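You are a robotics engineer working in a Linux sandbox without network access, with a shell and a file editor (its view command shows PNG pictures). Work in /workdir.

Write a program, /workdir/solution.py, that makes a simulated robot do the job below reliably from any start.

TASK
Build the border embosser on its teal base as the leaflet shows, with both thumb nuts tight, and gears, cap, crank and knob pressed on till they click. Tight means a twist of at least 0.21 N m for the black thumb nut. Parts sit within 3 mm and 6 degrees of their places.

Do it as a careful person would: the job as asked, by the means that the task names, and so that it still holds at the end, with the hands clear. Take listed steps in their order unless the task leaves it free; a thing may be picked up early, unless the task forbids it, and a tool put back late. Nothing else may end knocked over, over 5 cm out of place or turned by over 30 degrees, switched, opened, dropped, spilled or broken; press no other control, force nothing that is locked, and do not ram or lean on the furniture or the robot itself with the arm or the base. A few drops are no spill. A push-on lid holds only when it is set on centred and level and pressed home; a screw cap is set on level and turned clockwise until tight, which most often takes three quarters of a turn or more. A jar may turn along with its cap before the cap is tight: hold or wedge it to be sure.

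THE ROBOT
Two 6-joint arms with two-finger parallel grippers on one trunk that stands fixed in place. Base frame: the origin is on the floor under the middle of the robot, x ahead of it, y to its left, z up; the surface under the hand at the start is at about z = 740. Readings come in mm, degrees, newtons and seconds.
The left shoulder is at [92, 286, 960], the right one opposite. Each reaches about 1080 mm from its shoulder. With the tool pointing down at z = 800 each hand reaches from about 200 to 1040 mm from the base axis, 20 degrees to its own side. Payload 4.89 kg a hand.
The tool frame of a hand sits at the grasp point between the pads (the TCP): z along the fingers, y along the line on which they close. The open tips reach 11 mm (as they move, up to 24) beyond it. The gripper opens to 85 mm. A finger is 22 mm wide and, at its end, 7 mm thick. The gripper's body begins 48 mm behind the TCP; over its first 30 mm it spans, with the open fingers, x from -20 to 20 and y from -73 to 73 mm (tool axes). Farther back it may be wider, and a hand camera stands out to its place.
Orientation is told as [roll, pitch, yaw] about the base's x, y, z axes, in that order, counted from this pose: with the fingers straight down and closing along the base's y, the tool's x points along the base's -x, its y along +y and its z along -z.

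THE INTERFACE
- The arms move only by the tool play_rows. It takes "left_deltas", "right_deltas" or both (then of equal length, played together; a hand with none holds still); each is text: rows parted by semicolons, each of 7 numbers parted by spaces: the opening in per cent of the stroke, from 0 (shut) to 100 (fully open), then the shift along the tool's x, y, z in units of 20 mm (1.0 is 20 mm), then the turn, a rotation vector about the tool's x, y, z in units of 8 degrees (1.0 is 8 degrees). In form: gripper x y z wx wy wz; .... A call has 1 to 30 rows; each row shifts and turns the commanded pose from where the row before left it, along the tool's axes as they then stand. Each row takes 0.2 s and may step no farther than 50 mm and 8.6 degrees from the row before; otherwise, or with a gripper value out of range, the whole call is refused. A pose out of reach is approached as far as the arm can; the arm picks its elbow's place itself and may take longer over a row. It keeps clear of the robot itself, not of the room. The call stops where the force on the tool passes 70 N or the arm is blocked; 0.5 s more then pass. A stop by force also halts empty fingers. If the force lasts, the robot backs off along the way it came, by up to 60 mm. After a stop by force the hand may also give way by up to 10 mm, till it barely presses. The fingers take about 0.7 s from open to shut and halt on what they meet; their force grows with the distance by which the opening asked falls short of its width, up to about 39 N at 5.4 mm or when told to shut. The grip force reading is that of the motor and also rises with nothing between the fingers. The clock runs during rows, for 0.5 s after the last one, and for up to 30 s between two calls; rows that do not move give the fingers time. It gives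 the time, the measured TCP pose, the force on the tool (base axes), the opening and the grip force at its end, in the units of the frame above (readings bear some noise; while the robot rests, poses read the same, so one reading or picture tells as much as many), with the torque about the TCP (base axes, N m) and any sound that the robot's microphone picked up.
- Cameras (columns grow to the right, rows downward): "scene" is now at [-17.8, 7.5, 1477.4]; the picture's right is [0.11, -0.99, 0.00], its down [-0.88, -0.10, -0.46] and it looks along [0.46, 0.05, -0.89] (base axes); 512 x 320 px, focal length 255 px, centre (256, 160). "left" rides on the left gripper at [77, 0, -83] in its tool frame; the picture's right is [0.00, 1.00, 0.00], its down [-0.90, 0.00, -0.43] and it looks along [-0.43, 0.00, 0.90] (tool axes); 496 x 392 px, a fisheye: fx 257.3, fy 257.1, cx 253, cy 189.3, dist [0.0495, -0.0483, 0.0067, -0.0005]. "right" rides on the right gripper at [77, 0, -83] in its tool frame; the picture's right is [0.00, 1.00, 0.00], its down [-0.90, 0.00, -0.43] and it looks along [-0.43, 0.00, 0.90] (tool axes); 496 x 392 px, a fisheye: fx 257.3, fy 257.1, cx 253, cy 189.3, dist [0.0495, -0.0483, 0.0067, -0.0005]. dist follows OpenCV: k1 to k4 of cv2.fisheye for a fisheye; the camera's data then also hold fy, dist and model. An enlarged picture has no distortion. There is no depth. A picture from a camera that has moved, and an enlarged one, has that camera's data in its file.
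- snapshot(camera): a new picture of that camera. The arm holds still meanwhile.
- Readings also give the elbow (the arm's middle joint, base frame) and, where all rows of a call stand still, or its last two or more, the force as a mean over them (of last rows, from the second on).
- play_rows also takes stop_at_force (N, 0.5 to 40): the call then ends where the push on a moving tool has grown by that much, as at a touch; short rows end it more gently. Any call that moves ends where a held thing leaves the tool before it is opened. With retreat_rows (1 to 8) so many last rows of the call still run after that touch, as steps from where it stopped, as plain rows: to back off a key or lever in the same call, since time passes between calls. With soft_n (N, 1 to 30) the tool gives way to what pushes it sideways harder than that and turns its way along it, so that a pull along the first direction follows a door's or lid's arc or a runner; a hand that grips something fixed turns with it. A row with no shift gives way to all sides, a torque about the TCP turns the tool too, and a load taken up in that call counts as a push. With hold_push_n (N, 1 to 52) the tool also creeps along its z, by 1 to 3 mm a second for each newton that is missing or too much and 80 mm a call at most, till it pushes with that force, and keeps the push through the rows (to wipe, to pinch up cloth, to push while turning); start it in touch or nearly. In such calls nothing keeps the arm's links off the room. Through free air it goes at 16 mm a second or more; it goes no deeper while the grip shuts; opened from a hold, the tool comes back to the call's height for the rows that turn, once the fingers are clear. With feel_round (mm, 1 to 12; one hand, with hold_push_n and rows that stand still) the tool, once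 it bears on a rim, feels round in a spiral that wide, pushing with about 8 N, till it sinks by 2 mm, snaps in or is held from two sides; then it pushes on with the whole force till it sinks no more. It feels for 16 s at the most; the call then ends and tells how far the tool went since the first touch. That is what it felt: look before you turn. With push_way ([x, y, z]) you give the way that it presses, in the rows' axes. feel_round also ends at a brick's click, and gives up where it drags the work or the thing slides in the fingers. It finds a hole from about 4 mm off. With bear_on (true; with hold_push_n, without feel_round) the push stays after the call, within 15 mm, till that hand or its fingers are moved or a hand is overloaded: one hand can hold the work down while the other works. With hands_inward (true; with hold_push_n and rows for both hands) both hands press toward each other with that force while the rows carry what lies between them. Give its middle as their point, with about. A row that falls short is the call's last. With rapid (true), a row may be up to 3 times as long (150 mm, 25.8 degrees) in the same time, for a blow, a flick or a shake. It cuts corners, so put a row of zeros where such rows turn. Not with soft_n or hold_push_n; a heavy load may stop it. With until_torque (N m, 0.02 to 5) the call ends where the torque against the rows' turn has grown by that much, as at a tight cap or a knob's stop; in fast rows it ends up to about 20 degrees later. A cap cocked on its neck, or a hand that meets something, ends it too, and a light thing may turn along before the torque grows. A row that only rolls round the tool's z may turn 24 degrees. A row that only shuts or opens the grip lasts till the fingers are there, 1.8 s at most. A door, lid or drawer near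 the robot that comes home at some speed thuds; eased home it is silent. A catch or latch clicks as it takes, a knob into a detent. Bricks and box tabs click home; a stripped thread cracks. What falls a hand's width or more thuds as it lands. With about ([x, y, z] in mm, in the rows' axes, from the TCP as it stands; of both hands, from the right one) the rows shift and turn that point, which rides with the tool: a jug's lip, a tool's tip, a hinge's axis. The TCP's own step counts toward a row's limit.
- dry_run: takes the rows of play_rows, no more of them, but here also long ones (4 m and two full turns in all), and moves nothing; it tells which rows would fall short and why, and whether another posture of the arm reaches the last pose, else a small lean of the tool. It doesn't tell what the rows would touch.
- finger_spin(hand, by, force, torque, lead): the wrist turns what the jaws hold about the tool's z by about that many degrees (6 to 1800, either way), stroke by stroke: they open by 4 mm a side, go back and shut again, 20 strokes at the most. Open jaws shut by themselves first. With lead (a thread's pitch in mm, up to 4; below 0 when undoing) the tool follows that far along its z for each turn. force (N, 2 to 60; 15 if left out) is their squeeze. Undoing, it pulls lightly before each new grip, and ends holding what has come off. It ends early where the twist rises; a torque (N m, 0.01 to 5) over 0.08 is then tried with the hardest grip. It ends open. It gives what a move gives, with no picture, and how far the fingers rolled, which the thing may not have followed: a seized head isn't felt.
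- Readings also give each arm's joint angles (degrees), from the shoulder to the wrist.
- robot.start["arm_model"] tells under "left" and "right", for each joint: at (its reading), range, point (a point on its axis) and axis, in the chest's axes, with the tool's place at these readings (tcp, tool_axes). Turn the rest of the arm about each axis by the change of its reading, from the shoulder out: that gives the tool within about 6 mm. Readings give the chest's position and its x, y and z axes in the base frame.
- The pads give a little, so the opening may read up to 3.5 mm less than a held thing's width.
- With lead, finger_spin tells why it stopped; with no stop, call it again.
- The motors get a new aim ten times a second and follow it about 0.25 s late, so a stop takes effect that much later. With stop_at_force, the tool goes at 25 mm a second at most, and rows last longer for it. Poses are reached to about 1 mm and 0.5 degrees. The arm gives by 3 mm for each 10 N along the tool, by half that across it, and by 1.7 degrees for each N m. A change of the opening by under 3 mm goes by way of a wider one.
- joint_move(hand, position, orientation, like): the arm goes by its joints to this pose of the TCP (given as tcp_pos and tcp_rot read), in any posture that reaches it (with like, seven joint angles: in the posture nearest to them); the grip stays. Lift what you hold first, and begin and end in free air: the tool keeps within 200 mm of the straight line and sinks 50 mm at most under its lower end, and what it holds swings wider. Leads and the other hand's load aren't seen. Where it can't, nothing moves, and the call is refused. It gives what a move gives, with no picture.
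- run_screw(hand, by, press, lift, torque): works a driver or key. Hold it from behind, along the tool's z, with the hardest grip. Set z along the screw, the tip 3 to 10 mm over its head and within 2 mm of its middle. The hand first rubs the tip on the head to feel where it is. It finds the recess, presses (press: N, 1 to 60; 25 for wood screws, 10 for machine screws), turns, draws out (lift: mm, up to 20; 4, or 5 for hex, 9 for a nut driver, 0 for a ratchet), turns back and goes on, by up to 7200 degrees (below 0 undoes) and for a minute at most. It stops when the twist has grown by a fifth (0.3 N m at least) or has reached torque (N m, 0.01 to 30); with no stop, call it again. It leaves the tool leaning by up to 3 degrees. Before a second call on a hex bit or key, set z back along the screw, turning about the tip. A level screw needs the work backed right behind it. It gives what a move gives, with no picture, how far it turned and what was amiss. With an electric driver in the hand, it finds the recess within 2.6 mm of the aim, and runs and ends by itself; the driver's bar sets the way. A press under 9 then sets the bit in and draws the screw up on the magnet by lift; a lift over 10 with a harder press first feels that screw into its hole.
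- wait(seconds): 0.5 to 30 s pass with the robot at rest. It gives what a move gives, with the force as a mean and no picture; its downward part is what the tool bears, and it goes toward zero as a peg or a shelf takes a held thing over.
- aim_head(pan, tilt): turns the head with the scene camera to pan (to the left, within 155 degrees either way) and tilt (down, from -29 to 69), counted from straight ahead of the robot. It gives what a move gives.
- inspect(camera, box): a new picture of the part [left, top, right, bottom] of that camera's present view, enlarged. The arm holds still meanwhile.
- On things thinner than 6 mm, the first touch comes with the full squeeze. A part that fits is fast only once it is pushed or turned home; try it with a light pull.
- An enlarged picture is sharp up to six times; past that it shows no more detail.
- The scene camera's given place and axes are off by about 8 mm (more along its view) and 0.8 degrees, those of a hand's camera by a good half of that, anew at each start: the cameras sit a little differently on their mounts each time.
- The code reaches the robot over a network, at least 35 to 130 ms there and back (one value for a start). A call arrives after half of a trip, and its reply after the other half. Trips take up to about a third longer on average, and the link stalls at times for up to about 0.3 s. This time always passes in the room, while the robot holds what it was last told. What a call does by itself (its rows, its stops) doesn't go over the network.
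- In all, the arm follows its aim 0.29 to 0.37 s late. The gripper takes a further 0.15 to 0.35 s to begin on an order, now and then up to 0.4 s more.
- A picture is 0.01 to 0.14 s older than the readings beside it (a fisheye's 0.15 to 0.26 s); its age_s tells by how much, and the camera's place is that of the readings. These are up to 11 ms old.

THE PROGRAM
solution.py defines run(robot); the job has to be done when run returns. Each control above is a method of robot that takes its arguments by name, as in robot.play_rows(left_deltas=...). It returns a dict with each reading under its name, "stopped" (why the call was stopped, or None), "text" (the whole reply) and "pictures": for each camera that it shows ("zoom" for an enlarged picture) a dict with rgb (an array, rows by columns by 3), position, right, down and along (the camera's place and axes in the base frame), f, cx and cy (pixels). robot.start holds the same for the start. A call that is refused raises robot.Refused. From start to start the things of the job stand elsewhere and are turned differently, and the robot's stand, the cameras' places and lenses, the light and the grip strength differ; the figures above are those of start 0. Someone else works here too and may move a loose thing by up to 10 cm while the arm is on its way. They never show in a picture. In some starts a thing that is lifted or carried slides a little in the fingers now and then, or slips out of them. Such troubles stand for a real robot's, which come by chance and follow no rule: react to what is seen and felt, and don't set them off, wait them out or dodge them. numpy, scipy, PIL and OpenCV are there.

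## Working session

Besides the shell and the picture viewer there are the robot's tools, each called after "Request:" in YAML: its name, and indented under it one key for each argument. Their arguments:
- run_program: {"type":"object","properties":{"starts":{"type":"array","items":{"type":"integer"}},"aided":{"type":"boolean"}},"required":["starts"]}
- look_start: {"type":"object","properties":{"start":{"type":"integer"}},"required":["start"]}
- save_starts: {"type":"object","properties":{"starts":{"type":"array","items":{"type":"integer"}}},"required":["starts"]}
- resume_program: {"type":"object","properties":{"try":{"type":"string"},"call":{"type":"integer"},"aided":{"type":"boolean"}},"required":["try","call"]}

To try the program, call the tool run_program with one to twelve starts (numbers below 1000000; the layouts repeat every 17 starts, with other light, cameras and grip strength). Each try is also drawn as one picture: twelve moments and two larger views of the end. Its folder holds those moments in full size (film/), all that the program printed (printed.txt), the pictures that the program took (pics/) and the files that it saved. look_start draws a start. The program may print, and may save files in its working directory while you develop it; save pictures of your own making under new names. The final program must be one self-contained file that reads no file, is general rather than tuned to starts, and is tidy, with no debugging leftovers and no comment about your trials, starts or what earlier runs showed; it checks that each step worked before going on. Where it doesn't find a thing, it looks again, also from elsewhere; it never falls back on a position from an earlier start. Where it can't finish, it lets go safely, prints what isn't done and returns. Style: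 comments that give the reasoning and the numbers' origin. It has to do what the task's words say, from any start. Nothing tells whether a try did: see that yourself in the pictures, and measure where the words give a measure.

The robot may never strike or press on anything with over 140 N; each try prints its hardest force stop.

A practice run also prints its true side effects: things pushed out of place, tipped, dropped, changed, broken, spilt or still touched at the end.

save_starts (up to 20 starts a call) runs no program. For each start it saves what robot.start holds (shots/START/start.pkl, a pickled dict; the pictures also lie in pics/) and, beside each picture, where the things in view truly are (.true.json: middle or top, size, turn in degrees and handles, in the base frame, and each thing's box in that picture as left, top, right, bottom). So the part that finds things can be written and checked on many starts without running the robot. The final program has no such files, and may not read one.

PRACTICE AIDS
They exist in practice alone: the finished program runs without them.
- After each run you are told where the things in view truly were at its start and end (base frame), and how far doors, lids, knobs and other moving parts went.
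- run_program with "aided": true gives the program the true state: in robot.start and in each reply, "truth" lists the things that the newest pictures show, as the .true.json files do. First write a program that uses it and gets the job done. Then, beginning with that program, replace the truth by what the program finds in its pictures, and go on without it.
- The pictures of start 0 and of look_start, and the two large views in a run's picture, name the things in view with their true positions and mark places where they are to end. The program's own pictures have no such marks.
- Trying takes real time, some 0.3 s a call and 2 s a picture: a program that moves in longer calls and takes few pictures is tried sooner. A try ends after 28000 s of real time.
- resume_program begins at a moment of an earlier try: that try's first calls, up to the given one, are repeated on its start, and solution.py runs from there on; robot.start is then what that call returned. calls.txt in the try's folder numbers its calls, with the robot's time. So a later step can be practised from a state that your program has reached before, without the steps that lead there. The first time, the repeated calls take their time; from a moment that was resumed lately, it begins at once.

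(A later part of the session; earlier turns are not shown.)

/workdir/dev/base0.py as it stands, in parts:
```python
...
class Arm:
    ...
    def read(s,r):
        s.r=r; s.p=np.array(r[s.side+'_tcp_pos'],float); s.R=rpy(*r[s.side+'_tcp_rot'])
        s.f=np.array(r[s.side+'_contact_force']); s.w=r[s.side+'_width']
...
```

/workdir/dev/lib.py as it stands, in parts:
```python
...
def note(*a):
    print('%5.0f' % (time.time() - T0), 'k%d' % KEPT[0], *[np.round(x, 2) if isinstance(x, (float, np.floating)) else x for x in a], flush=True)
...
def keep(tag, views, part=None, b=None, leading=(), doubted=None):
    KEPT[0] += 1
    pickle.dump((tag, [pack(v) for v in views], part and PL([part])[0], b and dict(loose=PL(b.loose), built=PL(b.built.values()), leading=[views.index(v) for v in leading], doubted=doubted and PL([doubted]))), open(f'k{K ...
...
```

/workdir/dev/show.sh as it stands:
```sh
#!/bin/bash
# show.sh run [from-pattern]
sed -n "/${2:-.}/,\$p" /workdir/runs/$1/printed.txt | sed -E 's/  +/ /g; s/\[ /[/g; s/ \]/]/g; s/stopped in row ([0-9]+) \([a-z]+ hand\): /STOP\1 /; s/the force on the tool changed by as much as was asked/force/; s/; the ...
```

```bash
cd /workdir && cat dev/hook.py && cat dev/ed.py && cat dev/r1.py && cat dev/sum.sh && cat lint.py 2>/dev/null | head -60; ls dev
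```

```text
import pickle, time
np.set_printoptions(suppress=True, precision=2, linewidth=220)
T0 = time.time()
def note(*a):
    print('%5.0f' % (time.time() - T0), 'k%d' % KEPT[0], *[np.round(x, 2) if isinstance(x, (float, np.floating)) else x for x in a], flush=True)
def pack(v):
    return dict(rgb=cv2.imencode('.png', v.rgb)[1], pic={k: x for k, x in v.picture.items() if k != 'rgb'}, R=v.pose.R, t=v.pose.t, gain=v.gain, side=v.side,
                raw=(v.raw.R, v.raw.t), tool=(v.blockers[0].pose.R, v.blockers[0].pose.t), width=getattr(v, 'width', 85.0))
def unpack(d):
    pic = dict(d['pic'], rgb=cv2.imdecode(d['rgb'], 1))
    v = View(pic, Pose(d['R'], d['t']), d.get('gain', 1.0), finger_bodies(Pose(*d['tool']), d['width'])); v.picture = pic; v.side = d['side']; v.raw = Pose(*d['raw']); v.width = d['width']
    return v
KEPT = [0]
def PL(L): return [(KINDS.index(p.kind), p.pose.R, p.pose.t, p.sharp, p.coloured, p.score) for p in L]
def LP(L):
    out = []
    for i, R, t, *r in L:
        out.append(Part(KINDS[i], Pose(R, t)))
        if r: out[-1].sharp, out[-1].coloured, out[-1].score = r
    return out
def keep(tag, views, part=None, b=None, leading=(), doubted=None):
    KEPT[0] += 1
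    pickle.dump((tag, [pack(v) for v in views], part and PL([part])[0], b and dict(loose=PL(b.loose), built=PL(b.built.values()), leading=[views.index(v) for v in leading], doubted=doubted and PL([doubted]))), open(f'k{KEPT[0]:03d}_{tag}.pkl', 'wb'))
class Counted:
    def __init__(s, robot, n=0): s.r, s.n, s.start, s.Refused = robot, n, robot.start, robot.Refused
    def __getattr__(s, k):
        f = getattr(s.r, k)
        def g(**a):
            s.n += 1; r = f(**a); st = r.get('stopped')
            if st and not any(w in st for w in ('changed', 'it sank', 'rose to the')): print('      STOP', s.n, k, {x: y for x, y in a.items() if 'deltas' not in x}, st[:230], flush=True)
            return r
        return g
def save_state(b, k):
    pickle.dump(dict(k=k, n=b.robot.n, start={x: b.robot.start[x] for x in ('arm_model', 'chest position')}, loose=PL(b.loose), built=PL(b.built.values()),
        arms=[(a.kit.R, a.kit.t, a.lean, a.mount, a.bias, a.gain, a.opening) for a in b.arms]), open(f'state{k}.pkl', 'wb'))
    note('=== step', k, SEATS[k].name if k < len(SEATS) else 'end', 'after call', b.robot.n)
def load_state(robot, path):
    S = pickle.load(open(path, 'rb')); r = Counted(robot, S['n']); r.start = dict(robot.start, **S['start']); b = Job(r)
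    b.loose, b.built = LP(S['loose']), dict(zip(SEATS, LP(S['built'])))
    for a, s in zip(b.arms, S["arms"]): R, t, a.lean, a.mount, a.bias, a.gain, a.opening = s; a.kit = Pose(R, t)
    return b, S['k']
def extra(reply):
    return ' | '.join(l for l in reply['text'].split('\n') if not l.startswith(('left_', 'right_', 'clock', 'chest', 'head pan')))
def edit(p,*pairs):
    p='/workdir/src/'+p; s=open(p).read()
    for a,b in pairs:
        if isinstance(a,tuple): i=s.index(a[0]); a=s[i:s.index(a[1],i)] if a[1] else s[i:]
        assert s.count(a)==1,(p,a,s.count(a)); s=s.replace(a,b)
    open(p,'w').write(s)

import traceback
_run = run
_leave = Job.leave
def final_look(self):
    try:
        if len(self.built) == len(SEATS):
            arm = self.arms[0] if np.linalg.norm(self.arms[0].pose.t - self.arms[0].home.t) > 20 else self.arms[1]
            views = view_pair(arm, np.array([0, 0, 115.]), 190, 300, 90 * arm.sign, self.bodies())
            out = []
            for s in SEATS[-7:]:
                p = fit(Part(s.kind, s.pose), views, self.bodies(self.built[s])[1:], springs((2, 2, 2), (1.5, 1.5, 5)))
                out.append(f'{s.kind.name} {(p.pose.t - s.pose.t).round(1)} {p.sharp:.2f}' + (f' yaw {p.pose.yaw:.1f}' if s.kind is CRANK else ''))
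            note('FINAL', ' | '.join(out)); keep('final', views, None, self)
    except Trouble as t: print('final look', t)
    _leave(self)
Job.leave = final_look
def run(robot):
    try:
        _run(Counted(robot))
    except Exception:
        print(traceback.format_exc())
    print(' ' * 2500)
#!/bin/bash
# sum.sh NNN : the notable lines of every start of a run
F='^ *[0-9]* k[0-9]* \(down\|gate\|hover\|gripped\|===\|plan\|examined\|in hand \[\|seated\|in seat\|pressed [0-9]\|calib\|spun\|sighted\|set down\|felt\|aside\|\[.heard: snap\|survey\|look round\|wiggled\|heard: snap False\|heard: thud\)'
for d in /workdir/runs/$1_*; do b=$(basename $d); echo "#### $b"; /workdir/dev/show.sh $b . ${2:-170} | grep -v "$F" | head -${3:-30}; done
base0.py
cal006.npy
cal007.npy
collect.py
e1.py
e50.py
e51.py
e52.py
e53.py
e54.py
e55.py
e56.py
e57.py
ed.py
geo.py
hook.py
k.py
lib.py
lint.py
r1.py
r2.py
r3.py
r4.py
r5.py
recal.py
show.sh
sim.py
sum.sh
t1.py
t10.py
t11.py
t12.py
t13.py
t14.py
t15.py
t16.py
t17.py
t18.py
t19.py
t2.py
t20.py
t21.py
t22.py
t23.py
t24.py
t25.py
t26.py
t27.py
t28.py
t29.py
t3.py
t30.py
t31.py
t32.py
t4.py
t40.py
t41.py
t42.py
t43.py
t44.py
t45.py
t5.py
t50.py
t51.py
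t52.py
t53.py
t54.py
t55.py
t56.py
t57.py
t58.py
t59.py
t6.py
t60.py
t61.py
t62.py
t63.py
t64.py
t7.py
t8.py
t9.py
vis0.py
x1.py
x2.py
```

```bash
cd /workdir && cp -r src tmp/src_before_tidy && python - <<'E'
import glob
for f in sorted(glob.glob('src/*.py')):
    L=open(f).read().split('\n')
    for i,l in enumerate(L):
        if len(l)>100 and not l.strip().startswith(('note(','keep(')):
            print('##',f,i+1); print('\n'.join(L[max(0,i-1):i+2]))
E
```

```text
## src/15_kinds.py 43
    shape = Shape([cone(0, 13, 3.87), cone(13, 58, 15.55, colour=colour), cone(58, length, 3.87)],
                  [(0.7, 3.8), (13.7, 15.3), (57.6, 15.3), (58, 3.87), (length - 1.1, 3.8)], "steel")
    return Kind(name, shape, (90, 0), (78, 103),
## src/15_kinds.py 75
    [box(-19, 19, -86, 86, 0, 10)],
    [(10, r, 0, side * y) for r, y in ((6.17, SHAFT_Y), (4.54, POST_Y)) for side in (1, -1)], "teal"),
    (0,), (), [(X, 38, (0, -14, 0.5), (0, 14, 8))], 360)
## src/15_kinds.py 97
    [(0, 8.85), (0, 4)], "red", bulge=(29.3, 5.6, 5.35)),
    (0, 86, 180), (25, 60, 110), [round_grip(21.9, 25, 31), round_grip(17.8, 1, 17), end_grip(34.6, 5)])
KINDS = [BUSH, GUIDE, BRASS_ROLLER, BLACK_ROLLER, SPACER, BRIDGE, NUT, ORANGE_GEAR, YELLOW_GEAR,
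## src/20_view.py 122
        for grow, z, value in ((7, 0, 1), (-1.2, BOARD_TOP, 0)):
            outline = outline_samples(rectangle(*(BOARD + grow * np.array([-1, 1, -1, 1])), z), 5)[0]
            outline = outline[self.pose.local(outline)[:, 2] > 20]
## src/30_fit.py 112
                               float(max(tolerance / view.pixel_size(body.centre), 1.5)))
        total += (support - MISSING_EDGE) @ edge_lengths(view, body, points, tangents).astype(np.float32)
    points, colours, area = seen_faces(view, body, blockers)
## src/30_fit.py 115
    for colour in set(colours):
        evidence = looked_up(view.speaks_for(colour), view.project(points[colours == colour]) / 2, shifts / 2)
        total += evidence.sum(1) * area / AREA_PER_EDGE
## src/30_fit.py 153
    faces = np.concatenate(faces + [[-1]])
    part.sharp, part.coloured, part.distinct = found / length, (faces > -0.5).mean(), (faces > 0.4).mean()
    return part
## src/30_fit.py 174
        # Neighbouring points err alike, hence the small weight; far-off ones count less still.
        weights = 0.25 / scales ** 2 / (1 + ((misses - rows @ step) / (leniency * scales)) ** 2) ** 2
        step = np.linalg.solve(rows.T * weights @ rows + stiffness,
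## src/30_fit.py 284
    return [fit_loose(on_sight_line(view, view.project(guess.centre), kind, guess.pose.R, level),
                      views, others) for guess in shortlist(guesses) for level in levels_near(guess)]

## src/30_fit.py 290
    One of its ends may be out of the picture, so it is laid against each end of the patch."""
    labels, count = ndimage.label(ndimage.binary_opening(view.speaks_for("teal") > 0.5, iterations=2))
    found = []
## src/30_fit.py 328
        for guess in guesses:
            totals = sum(agreement(view, guess, view.project(spot + moves) - view.project(spot), 1.3)
                         for view in views)
## src/30_fit.py 332
        found += [fit(guess, views, others[1:], FREE) for guess in shortlist(guesses)]
    return [part for part in found if not any(part.overlaps(p) for p in others if p not in FIXTURES)]

## src/30_fit.py 350
                cv2.polylines(covered, [outline], True, 1, 3)
    coloured = np.maximum.reduce([view.speaks_for(c) for c in ("bronze", "yellow", "red", "black", "white")])
    coloured = cv2.morphologyEx((coloured > 0.5).astype(np.uint8), cv2.MORPH_OPEN, np.ones((4, 4)))
## src/30_fit.py 373
        size = 2 * view.pixel_size(spot)
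        pixels = pixels[(pixels // 2 % round(1.6 / size + 0.01) == 0).all(1)] if size < 1.2 else pixels
        for kind in kinds:
## src/30_fit.py 419
        part.pivot = part.pose.local(pads)
        part.score = agreement(view, part, np.zeros((1, 2)), 1.0, view.blockers)[0] * (top < tip - 1)
        return part
## src/40_arm.py 58
            balls += [(x, side * (half + y), tip - z, 1.5) for x, z in rim]
        balls += [(x, side * (half + 3.5), tip - z, 3.5) for x in (-4, 4) for z in (6, 12, 19, 26, 33)]
        balls += [(x, side * (half + 10), tip - z, 3.7) for x in (-4.5, 0, 4.5)
## src/40_arm.py 237
            if line.startswith("heard"):
                self.clicked = "pop" not in line and (self.clicked or "snap" in line or "click" in line)
                note("    ", line, "pictures" in reply and "zoom" in reply["pictures"])
## src/40_arm.py 275
                return "it fell short"
            stopped = self.call("play_rows", **self.rows(path[first:first + 30]), **options)["stopped"]
            if stopped:
## src/50_moves.py 34
        yield [raised(start, z), hub, raised(goal, z)]
        yield [raised(start, z - 80), upright(start, z), hub, upright(goal, z), raised(goal, z - 80)]

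## src/50_moves.py 83

    for route in itertools.chain(routes(arm, goal), random_routes(arm, goal, leg) if thorough else []):
        stops, path = [ends[0], *route, goal], []
## src/50_moves.py 103
    paths = itertools.islice(clear_paths(arm, goal, bodies, True), 30)
    start, path = arm.pose, next((path for path in paths if not path or arm.would_follow(path)), None)
    stopped = "it has no clear way" if path is None else arm.play(path, rest=rest)
## src/50_moves.py 154
    shifts = square_of_shifts(50, 2)
    shift = shifts[edge_support(view, points[~hidden], tangents[~hidden], shifts, 4.0).sum(1).argmax()]
    view.pose = view.pose.shifted(view.pose.R[:, :2] @ -shift * view.pixel_size(BASE_TOP * Z))
## src/50_moves.py 174
        for view in views:
            seen = unhidden(view, points + Z, view.blockers + [b for b in bodies if b not in LEVELS])
            found, normals, contrast = view.find_edges(points[seen], tangents[seen], reach)
## src/50_moves.py 209
        spots = view.on_level(view.grid(4), BOARD_TOP)
        wood.append(view.rgb[::4, ::4][within(spots, BOARD, 8) & ~within(spots, (-170, 75, -115, 115))])
    return WOOD / np.median(np.concatenate(wood), 0)
## src/60_grasps.py 56
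                              + 0.45 * max(4 - bite, 0))
                key = (width, angle, *way, *np.round(grasp.tool.t / (0.1 * kind.shape.reach + 0.5 if angle % 180 else 1)))
                if ((key not in found or grasp.cost < found[key].cost) and
## src/60_grasps.py 99
        widths = np.array([grasp.width for grasp in options])
        tips = np.stack([np.stack([x + 0 * widths, side * (widths / 2 + play + 3.5), tip_depth(widths) - 4], 1)
                         for x in (-7, 7) for side in (1, -1)], 1)
## src/60_grasps.py 122
    over = np.maximum([-arm.sign * tools[k].t[1] - 100 for k in live], 0)
    costs[live] += np.where(ok.reshape(-1, 3).all(1), 0.4 * (roll[::3] / 120) ** 2 + over / 300, np.inf)
    # Matrices that differ by 0.6 are 25 degrees apart.
## src/60_grasps.py 128
            costs[k] += cost
    for group, least, weight in ((LEVELS, 0.5, 0.2), ([b for b in bodies if b not in LEVELS], 0.8, 2.5)):
        live = np.flatnonzero(np.isfinite(costs))
## src/60_grasps.py 133
                                      group, fine=True, enough=12).reshape(len(live), -1).min(1)
                           for way, opening in ((open_way, width + 2 * play), (shut_way, width))], 0)
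            costs[live] += gap_costs(gaps, least, weight)
## src/60_grasps.py 176
            since += best is not None
            take = hand_costs(arm, [p @ grasp.tool for p in starts], taking[k], grasp.width, play, bodies, 20)
            if np.isfinite(take.min()):
## src/60_grasps.py 178
            if np.isfinite(take.min()):
                cost = grasp.cost + take.min() + best_end(arm, grasp, ends, bodies, rise, giving[k])[1]
                if cost < limit:
## src/60_grasps.py 237
    """Places on the arm's half of the board or the table, and the ease of each."""
    spots = np.array([(x, arm.sign * y, 0.0) for x in range(-150, 51, 20) for y in range(60, 421, 20)])
    spots[:, 2] = ground(spots)
## src/60_grasps.py 239
    spots[:, 2] = ground(spots)
    spots = spots[(within(spots, BOARD, 30) | ~within(spots, BOARD, -45)) & ~within(spots, BASE, -45)]
    return spots, ease(arm, spots)
## src/65_seats.py 28
        """Whether the part is seen well, and within about two thirds of the task's tolerances."""
        return part.sharp > 0.55 and np.linalg.norm(part.pose.t - self.pose.t) < 2.2 and part.pose.tilt < 4

## src/65_seats.py 32
    def grasps(self):
        return [g for g in grasps(self.kind) if g.slant <= self.slant and self.width in (None, g.width)]

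## src/65_seats.py 55
    Seat("orange gear", ORANGE_GEAR, (0, LEFT, 95.5), [BRASS_TOP - 95.5], width=17.6, top=(21, 10)),
    Seat("yellow gear", YELLOW_GEAR, (0, RIGHT, 95.5), [BLACK_TOP - 95.5], width=17.6, top=(21, 10)),
    Seat("cap", CAP, (0, RIGHT, 112.5), [BLACK_TOP - 112.5], top=(0, 12)),
## src/70_bench.py 43
                known.append(part)
        found = known + find_parts(self.needed, leading, views, known + list(self.built.values()), guesses)
        # The base's holes and marks can pass for parts, so only a missing part can be there.
## src/70_bench.py 108
        for by in (0, 120):
            self.look_at(part.centre, 2 * part.shape.reach + 80, 260, self.bodies(), part, arm, yaw + by)
            near = [p for p in self.loose if np.linalg.norm(p.centre - part.centre) < 30]
## src/70_bench.py 145
            plans = [plan_move(arm, part, grasps(part.kind), rest_poses(
                part.kind, rest, free_spots(arm, part.centre, self.bodies(part))), self.bodies(part))
                     for part in parts for arm in self.arms]
## src/70_bench.py 172
        view = arm.look(part.centre, 2 * part.shape.reach + 40)
        seen = fit(part, [view], self.bodies(part)[1:], springs((0.8, 0.8, 0.2), (0.5, 0.5, 2)), (1.8, 1.2, 0.8, 0.6))
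        note("  hover", seen.centre - part.centre, seen.sharp)
## src/70_bench.py 195
        # The pads centre the part across; along them it stays where it lay.
        arm.load = Part(part.kind, grasp.tool.inverse().shifted(-tool.local(arm.pose.t) * (1, 0, 1)))
        arm.grasp = grasp
## src/80_job.py 35
            if kind is CRANK:
                turns, stiffness = [a * Z for a in range(-24, 25, 3)], springs((0.5, 0.5, 0.5), (0.4, 0.4, 10))
            else:
## src/80_job.py 90
            at = arm.aimed_at + 0.1 * arm.force * (1, 1, 0)
            stopped = arm.line(Pose(tool.R, (at[0], at[1], tool.t[2] + z)), step=step, stop_at_force=force)
            note("  down", z, arm.pose.t - tool.t, arm.force, stopped and stopped[:60])
## src/80_job.py 173
    def spin(self, arm, by, **options):
        reply = arm.call("finger_spin", hand=arm.side, by=by, lead=np.sign(by) * THREAD_PITCH, **options)
        arm.opening = arm.width
## src/80_job.py 226
        if missing and kind is not BRIDGE and not any(p.sharp > 0.8 for p in found):
            wide = self.views_of(seat.pose.t * Z + 10 * Z, 220, 330, self.bodies() + [UNKNOWN_PARTS])
            for group in filter(None, (views, wide)):
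## src/80_job.py 322
                    part = Part(arm.load.kind, arm.pose @ arm.load.pose)
                    self.set_down(arm, arm.pose.shifted((ground(part.centre) - part.lowest + 2) * Z))
            else:
```

```bash
cd /workdir && cat src/00_head.py src/80_job.py
```

```text
"""Builds the border embosser on its teal base, in the order of its leaflet.

All lengths are mm, all angles degrees. Unless told otherwise, places are in the kit's frame:
its origin lies on the table under the middle of the base's two round holes, x points along the
base's yellow arrow, z up. Each arm finds this frame with its own camera, so that the errors
of its readings and of its camera's mount drop out.
"""
import itertools
from collections import Counter
from functools import cache, cached_property

import cv2
import numpy as np
from scipy import ndimage
from scipy.optimize import least_squares
from scipy.spatial.transform import Rotation

X, Y, Z = np.eye(3)


class Trouble(Exception):
    """A step did not work out."""


class NotFound(Trouble):
    """A part is nowhere to be seen."""


def unit(v):
    v = np.asarray(v, float)
    return v / np.maximum(np.linalg.norm(v, axis=-1, keepdims=True), 1e-9)


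def turn(vector):
    """The rotation matrix of a rotation vector in degrees."""
    return cv2.Rodrigues(np.radians(np.asarray(vector, float)))[0]


def turn_vector(R):
    return np.degrees(Rotation.from_matrix(R).as_rotvec())


def angle_between(a, b):
    return np.degrees(np.arccos(np.clip(np.sum(unit(a) * unit(b), -1), -1, 1)))


def heading(v):
    return np.degrees(np.arctan2(v[1], v[0]))


def wrap(angle, period=360):
    return (angle + period / 2) % period - period / 2


def spread(lo, hi, step):
    return np.linspace(lo, hi, 1 + int(np.ceil((hi - lo) / step)))


class Pose:
    """A rigid placement: p -> R p + t."""

    def __init__(self, R=None, t=(0, 0, 0)):
        self.R = np.eye(3) if R is None else np.asarray(R, float)
        self.t = np.asarray(t, float)

    def __matmul__(self, other):
        return Pose(self.R @ other.R, self.R @ other.t + self.t)

    def __call__(self, points):
        return np.asarray(points, float) @ self.R.T + self.t

    def local(self, points):
        return (np.asarray(points, float) - self.t) @ self.R

    def inverse(self):
        return Pose(self.R.T, -self.t @ self.R)

    def shifted(self, by):
        return Pose(self.R, self.t + by)

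    def turned(self, vector, about):
        R = turn(vector)
        return Pose(R @ self.R, about + R @ (self.t - about))

    @property
    def axis(self):
        return self.R[:, 2]

    @property
    def tilt(self):
        return angle_between(self.axis, Z)

    @property
    def yaw(self):
        return heading(self.R[:, 0])


# ---------------------------------------------------------------------------------------------
# Putting the parts in their places
# ---------------------------------------------------------------------------------------------

THREAD_PITCH = 1.25  # M8
THREAD_START = 7.0  # a nut slips over its post's tip till it is this far above the bridge
# Tight is 0.21 N m. The wrist's reading is good to about 0.04, so the nuts get a good deal more.
NUT_TWIST = 0.3


class Job(Bench):
    def built_of(self, kind):
        return next(part for part in self.built.values() if part.kind is kind)

    def sight(self, arm, seat, hover):
        """How far off its place each rod stands. A roller leans in its bush till the second bush
        holds it, and the crank turns with its roller."""
        kinds = [kind for _, kind in seat.gates if kind]
        offsets = {None: np.zeros(3)}
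        if not kinds:
            return offsets
        # From here the camera looks past the load, nearly straight down on the rods.
        asides = [hover.shifted(hover.R @ (-50, side * 45, 0) + 10 * Z) for side in (1, -1)]
        for goal in sorted(asides, key=lambda pose: np.linalg.norm(pose.t - arm.pose.t)):
            if has_way(arm, goal, self.bodies()):
                travel(arm, goal, self.bodies())
                break
        for kind in kinds:
            rod = self.built_of(kind)
            tip = np.array([PIN_X if kind is CRANK else 0, 0, rod.shape.height])
            true = next(s.pose for s in SEATS if s.kind is kind)
            view = arm.look(true(tip) - 15 * Z, 100)
            others = self.bodies(rod)[1:] + [Part(arm.load.kind, arm.pose @ arm.load.pose)]
            if kind is CRANK:
                turns, stiffness = [a * Z for a in range(-24, 25, 3)], springs((0.5, 0.5, 0.5), (0.4, 0.4, 10))
            else:
                turns = [(a, b, 0) for a in (-1.5, 0, 1.5) for b in (-1.5, 0, 1.5)]
                stiffness = springs((0.3, 0.3, 0.3), (2, 2, 1))
            seen = best_of([fit(Part(kind, true.turned(by, true(8 * Z))), [view], others, stiffness,
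                                (1.8, 1.2, 0.8, 0.6), true, 8 * Z) for by in turns])
            offsets[kind] = (seen.pose(tip) - true(tip)) * (1, 1, 0) * (seen.sharp > 0.4)
            note("  sighted", kind.name, offsets[kind], seen.sharp)
            keep("sight", [view], seen, self)
        return offsets

    def choose_end(self, arm, seat):
        """The part's pose in the seat that suits the hand best, as the part now sits in it."""
        grasp, face = held(arm), face_of(arm.grasp.grip)
        hold, meant = (extent(g.contact(face)) for g in (grasp, arm.grasp))
        if hold >= min(0.4 * meant, 9) and grasp.slant <= seat.slant + 8:
            # The hand may have gripped deeper than planned, by its own error of about 1 mm.
            for drop in (1.5, 3):
                end, cost = best_end(arm, grasp, seat.ends(drop), self.bodies(), seat.entry + 6)
                if np.isfinite(cost):
                    return end.shifted(-drop * Z)
        raise Trouble(f"the {seat.kind.name} has slid too far in the fingers")

    def hover(self, arm, seat):
        """Holds the part above its seat. Gives the tool's pose in the seat, and the offsets."""
        def above(end):
            return (end @ held(arm).tool).shifted((seat.entry + 22) * Z)

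        end = self.choose_end(arm, seat)
        offsets = self.sight(arm, seat, above(end))
        for _ in range(3):
            travel(arm, above(end).shifted(offsets[seat.gates[0][1]]), self.bodies())
            if not self.check_load(arm):
                break
            end = self.choose_end(arm, seat)
        return end @ held(arm).tool, offsets

    def wiggle(self, arm, tool, seat, angle):
        """Turns the part about its axis while pushing, till it sinks: teeth find their gaps."""
        top = arm.pose.t[2]
        for way in (1, 1, -1, -1, -1, 1):
            axis = (arm.pose @ arm.load.pose).t
            arm.push(4, [arm.pose.turned(way * angle * k / 4 * Z, axis) for k in range(1, 5)])
            note("  wiggled", arm.pose.t - tool.t)
            if arm.pose.t[2] < top - 2:
                return

    def lower(self, arm, seat, tool, offsets, attempt):
        """Lowers the part through its gates till it bears. Gives whether it passed them all."""
        def height():
            return arm.pose.t[2] - tool.t[2]

        def down_to(z, step, force):
            # Straight down from where the hand is aimed, giving way to what pushes it sideways.
            at = arm.aimed_at + 0.1 * arm.force * (1, 1, 0)
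            stopped = arm.line(Pose(tool.R, (at[0], at[1], tool.t[2] + z)), step=step, stop_at_force=force)
            note("  down", z, arm.pose.t - tool.t, arm.force, stopped and stopped[:60])
            return stopped

        for gate, rod in seat.gates:
            goal = tool.shifted(offsets[rod] + min(gate + 3, height()) * Z)
            if arm.line(goal, step=3, stop_at_force=7) and height() > gate + 3.5:
                return False
            arm.settle(goal, 0.6, (1, 1, 0))
            note("  gate", gate, arm.pose.t - goal.t, arm.force)
            if down_to(gate - 4, 1, 5) and height() > gate - 2.5:
                # A loose rod only leans along with the feeling, so it is first sighted again.
                if rod and rod is not CRANK and attempt < 2:
                    return False
                stopped = arm.push(8, feel_round=3)
                note("  felt", arm.pose.t - tool.t, stopped)
                if height() > gate - 2.5:
                    return False
        bottom = THREAD_START if seat.kind is NUT else 0
        for _ in range(3):
            if height() < bottom + 12 or not down_to(bottom + 9, 4, 8):
                down_to(bottom - 2.5, 1.2, 6)
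            if height() < bottom + 2.5 or arm.clicked:
                break
            if seat.kind is YELLOW_GEAR:
                self.wiggle(arm, tool, seat, 8)
                tool = Pose(arm.pose.R, tool.t)
        return True

    def seated(self, arm, seat):
        """Whether the part in the hand is seen to be down in its seat."""
        self.check_load(arm, pushed=True)
        pose = arm.pose @ arm.load.pose
        off = pose.t - seat.pose.t - (THREAD_START if seat.kind is NUT else 0) * Z
        note("  seated?", off, pose.tilt)
        return (np.linalg.norm(off[:2]) < (12 if seat.kind is KNOB else 3.5) and abs(off[2]) < 3.5
                and min(pose.tilt, 180 - pose.tilt) < 8)

    def insert(self, arm, seat):
        for attempt in range(4):
            tool, offsets = self.hover(arm, seat)
            arm.clicked = False
            self.lower(arm, seat, tool, offsets, attempt)
            if arm.clicked and seat.top or self.seated(arm, seat):
                return
            self.lift_out(arm, seat)
        raise Trouble(f"the {seat.name} does not go in")

    def lift_out(self, arm, seat):
        rise = seat.pose.t[2] + seat.entry + 22 - (arm.pose @ arm.load.pose).t[2]
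        start = arm.pose
        # A harder pull would lift the base along with the part.
        if arm.line(start.shifted(max(rise, 10) * Z), step=5, stop_at_force=10):
            if width_fits(arm, arm.grasp):
                arm.line(start, step=3, stop_at_force=15)
            self.let_go(arm)
            self.withdraw(arm)
            raise Trouble(f"the {seat.name} does not come out")
        arm.play([], rest=3)

    def press(self, arm, seat):
        """Presses harder and harder, and gives whether the part has clicked. The pads hold about
        20 N by friction; if that is too little, the fingertips press on the part's top."""
        place = (arm.pose @ arm.load.pose).t
        for force in (9, 13, 17):
            if not arm.clicked:
                arm.push(force)
                note("  pressed", force, arm.clicked)
        if arm.clicked:
            return True
        width, height = seat.top
        self.let_go(arm)
        tool = Pose(tool_axes(tool_yaw(arm.pose)), place + (height - 0.5 + tip_depth(width)) * Z)
        arm.line(tool.shifted(7 * Z), step=6)
        arm.set_fingers(width)
        arm.line(tool.shifted(-5 * Z), step=1, stop_at_force=5)
        for force in (15, 25, 35):
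            if not arm.clicked:
                arm.push(force)
                note("  pressed on top", force, arm.clicked)
        return arm.clicked

    def spin(self, arm, by, **options):
        reply = arm.call("finger_spin", hand=arm.side, by=by, lead=np.sign(by) * THREAD_PITCH, **options)
        arm.opening = arm.width
        note("  spun", arm.pose.t, extra(reply))
        return reply

    def tighten(self, arm):
        """Runs the nut down. Gives how far it went till it was tight, or None if it never was."""
        arm.push(4)
        arm.load, turned = None, 0
        for _ in range(4):
            reply = self.spin(arm, 1800, torque=NUT_TWIST)
            turned += reply["fingers rolled"]
            if "rose to the torque" in reply["text"]:
                return THREAD_PITCH * turned / 360
        return None

    def straighten_crank(self, arm, seat):
        """With the knob in the hand, turns the crank back to where the leaflet shows it."""
        off = (arm.pose @ arm.load.pose).t - seat.pose.t
        note("  crank off", off)
        if abs(off[0]) > 1:
            arm.line(arm.pose.shifted(-off * (1, 1, 0)), step=1, rest=1, stop_at_force=8)

    def fit_over_seat(self, seat, views, up_to):
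        """The part as it best fits the pictures anywhere up to this far above its seat."""
        others, stiffness = self.bodies(*self.loose)[1:], springs((0.5, 0.5, 3), (1.5, 1.5, 5))
        seen = best_of([fit(Part(seat.kind, seat.pose.shifted(z * Z)), views, others, stiffness)
                        for z in spread(0, up_to, 3)])
        note("  in seat", seen.pose.t - seat.pose.t, seen.pose.tilt, seen.sharp, seen.coloured, seen.score)
        keep("seat", views, seen, self)
        return seen

    def see_in_seat(self, arm, seat):
        """Whether the part is seen in its seat; if not at once, then from two more sides."""
        part = Part(seat.kind, seat.pose)
        size = 2 * part.shape.reach + 40
        views = [arm.look(part.centre, size)]
        if seat.holds(self.fit_over_seat(seat, views, 9)):
            return True
        views += view_pair(arm, part.centre, size, 240, tool_yaw(arm.pose), self.bodies() + [part])
        return seat.holds(self.fit_over_seat(seat, views, 9))

    def find_fallen(self, seat):
        """A part that was dropped may have fallen into its seat, onto its rod or on top of what
        is built, where loose parts are not looked for. Gives it, if so."""
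        kind, top = seat.kind, Part(seat.kind, seat.pose.shifted(seat.entry * Z))
        size = 2 * kind.shape.reach + seat.entry + 30
        views = self.views_of(top.centre - 8 * Z, size, 260, self.bodies() + [top])
        found = [self.fit_over_seat(seat, views, seat.entry)]
        # Nothing can sink below its seat.
        found = [p for p in found if p.pose.t[2] > seat.pose.t[2] - 2.2 and convincing(p, 0.55)]
        missing = sum(p.kind is kind for p in self.loose) < self.needed[kind]
        if missing and kind is not BRIDGE and not any(p.sharp > 0.8 for p in found):
            wide = self.views_of(seat.pose.t * Z + 10 * Z, 220, 330, self.bodies() + [UNKNOWN_PARTS])
            for group in filter(None, (views, wide)):
                found += search_aloft(kind, group, self.bodies())
            keep("aloft", views + wide, found and best_of(found) or None, self)
            found = [p for p in found if convincing(judge(p, views + wide, self.bodies()[1:]))]
        note("fallen", [(p.centre, round(p.pose.tilt), round(p.sharp, 2), round(p.score)) for p in sorted(found, key=lambda p: -p.score * p.sharp)[:2]])
        if not found:
            return None
        part = max(found, key=lambda p: p.score * p.sharp)
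        self.loose = [p for p in self.loose if not p.overlaps(part)]
        return part

    def retrieve(self, seat, part):
        """Lifts a fallen part off what is built. Gives the arm, if it holds it fit for the seat."""
        self.loose.append(part)
        plan = self.plan_for(seat, [part])
        note("retrieve", plan and (plan.direct, plan.cost))
        if not plan:
            return self.nudge(part)
        self.grip(plan)
        self.take_out(plan.arm, seat)
        if plan.direct:
            return plan.arm
        self.put_aside(plan.arm)
        return None

    def grip_again(self, arm, seat, tool, load):
        """Grips a part where it was let go."""
        travel(arm, backed(tool, HOVER), self.bodies() + [Part(seat.kind, tool @ load.pose)],
               opening=arm.grasp.width + 2 * RELEASE_PLAY)
        arm.line(tool, step=3, stop_at_force=4)
        arm.set_fingers(0)
        arm.load = load

    def take_out(self, arm, seat):
        off = (arm.pose @ arm.load.pose).t - seat.pose.t
        threaded = seat.kind is NUT and np.linalg.norm(off[:2]) < 4 and off[2] < THREAD_START + 2
        for _ in range(5 if threaded else 0):
            if "come off" in self.spin(arm, -1800)["text"]:
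                break
        arm.set_fingers(0)
        self.lift_out(arm, seat)
        self.check_load(arm, pushed=True)

    def is_fast(self, arm):
        """Whether the part stands a light pull. A roller has about 1 mm of end play."""
        tool = arm.pose
        fast = arm.line(tool.shifted(5 * Z), step=0.5, stop_at_force=3) and arm.force[2] < -1.5
        note("  pulled", arm.pose.t - tool.t, arm.force, fast)
        if fast:
            arm.line(tool, rest=1)
        return fast

    def build(self, seat, again):
        fallen = again and self.find_fallen(seat)
        if fallen and seat.holds(fallen) and not seat.top and seat.kind is not NUT:
            return
        arm = fallen and self.retrieve(seat, fallen) or self.fetch(seat)
        for _ in range(3):
            self.insert(arm, seat)
            tool, load = arm.pose, arm.load
            run_down = self.tighten(arm) if seat.kind is NUT else None
            if seat.top and self.press(arm, seat) and seat.kind is KNOB and arm.load:
                self.straighten_crank(arm, seat)
            if arm.load:
                self.let_go(arm)
            self.withdraw(arm)
            # A click proves more than a picture, and so does a nut that got tight just after its
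            # full way down; a cocked one jams at once.
            if seat.top and arm.clicked or run_down and abs(run_down - THREAD_START) < 1.5:
                return
            seen = (run_down or seat.kind is not NUT) and self.see_in_seat(arm, seat)
            if seen and not seat.top:
                return
            self.grip_again(arm, seat, tool, load)
            # The click may have gone unheard.
            if seen and self.is_fast(arm):
                self.let_go(arm)
                self.withdraw(arm)
                return
            self.take_out(arm, seat)
        raise Trouble(f"the {seat.name} does not stay in")

    def free_hands(self):
        """Lays down what a hand still holds. Gives the places where the hands were at work."""
        spots = []
        for arm in self.arms:
            if np.linalg.norm(arm.pose.t - arm.home.t) < 20:
                continue
            spots.append(arm.pose.t)
            if arm.load and width_fits(arm, arm.grasp):
                try:
                    self.put_aside(arm)
                except Trouble as trouble:
                    print(f"It is set down where it is: {trouble}")
                    part = Part(arm.load.kind, arm.pose @ arm.load.pose)
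                    self.set_down(arm, arm.pose.shifted((ground(part.centre) - part.lowest + 2) * Z))
            else:
                arm.load = None
                if gaps_along(arm, [arm.pose], STROKE, self.bodies())[0] < 25:
                    arm.set_fingers(min(arm.width + 2 * RELEASE_PLAY, STROKE))
                    self.withdraw(arm)
        return spots

    def see_through(self, seat):
        """Tries a step till it works. A part that two full searches have not found is gone."""
        searches = 0
        for attempt in range(7):
            try:
                for spot in self.free_hands() if attempt else []:
                    self.look_round(spot)
                if attempt:
                    self.check_base()
                return self.build(seat, attempt > 0)
            except Trouble as trouble:
                print(f"{seat.name}: {trouble}")
                searches += isinstance(trouble, NotFound)
                if searches == 2:
                    break
        raise Trouble(f"the {seat.name} could not be put in")

    def work(self):
        self.get_bearings()
        for seat in SEATS:
            save_state(self, SEATS.index(seat))
            for arm in self.arms:
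                arm.misses.clear()
            self.see_through(seat)
            self.built[seat] = Part(seat.kind, seat.pose)
        save_state(self, 18)

    def leave(self):
        self.free_hands()
        for arm in self.arms:
            park(arm, self.bodies())


def run(robot):
    job = Job(robot)
    for step in (job.work, job.leave):
        try:
            step()
        except Trouble as trouble:
            print(f"Stopped: {trouble}.")
    missing = [seat.name for seat in SEATS if seat not in job.built]
    print(f"Not done: {', '.join(missing)}." if missing else "The embosser is built.")
```

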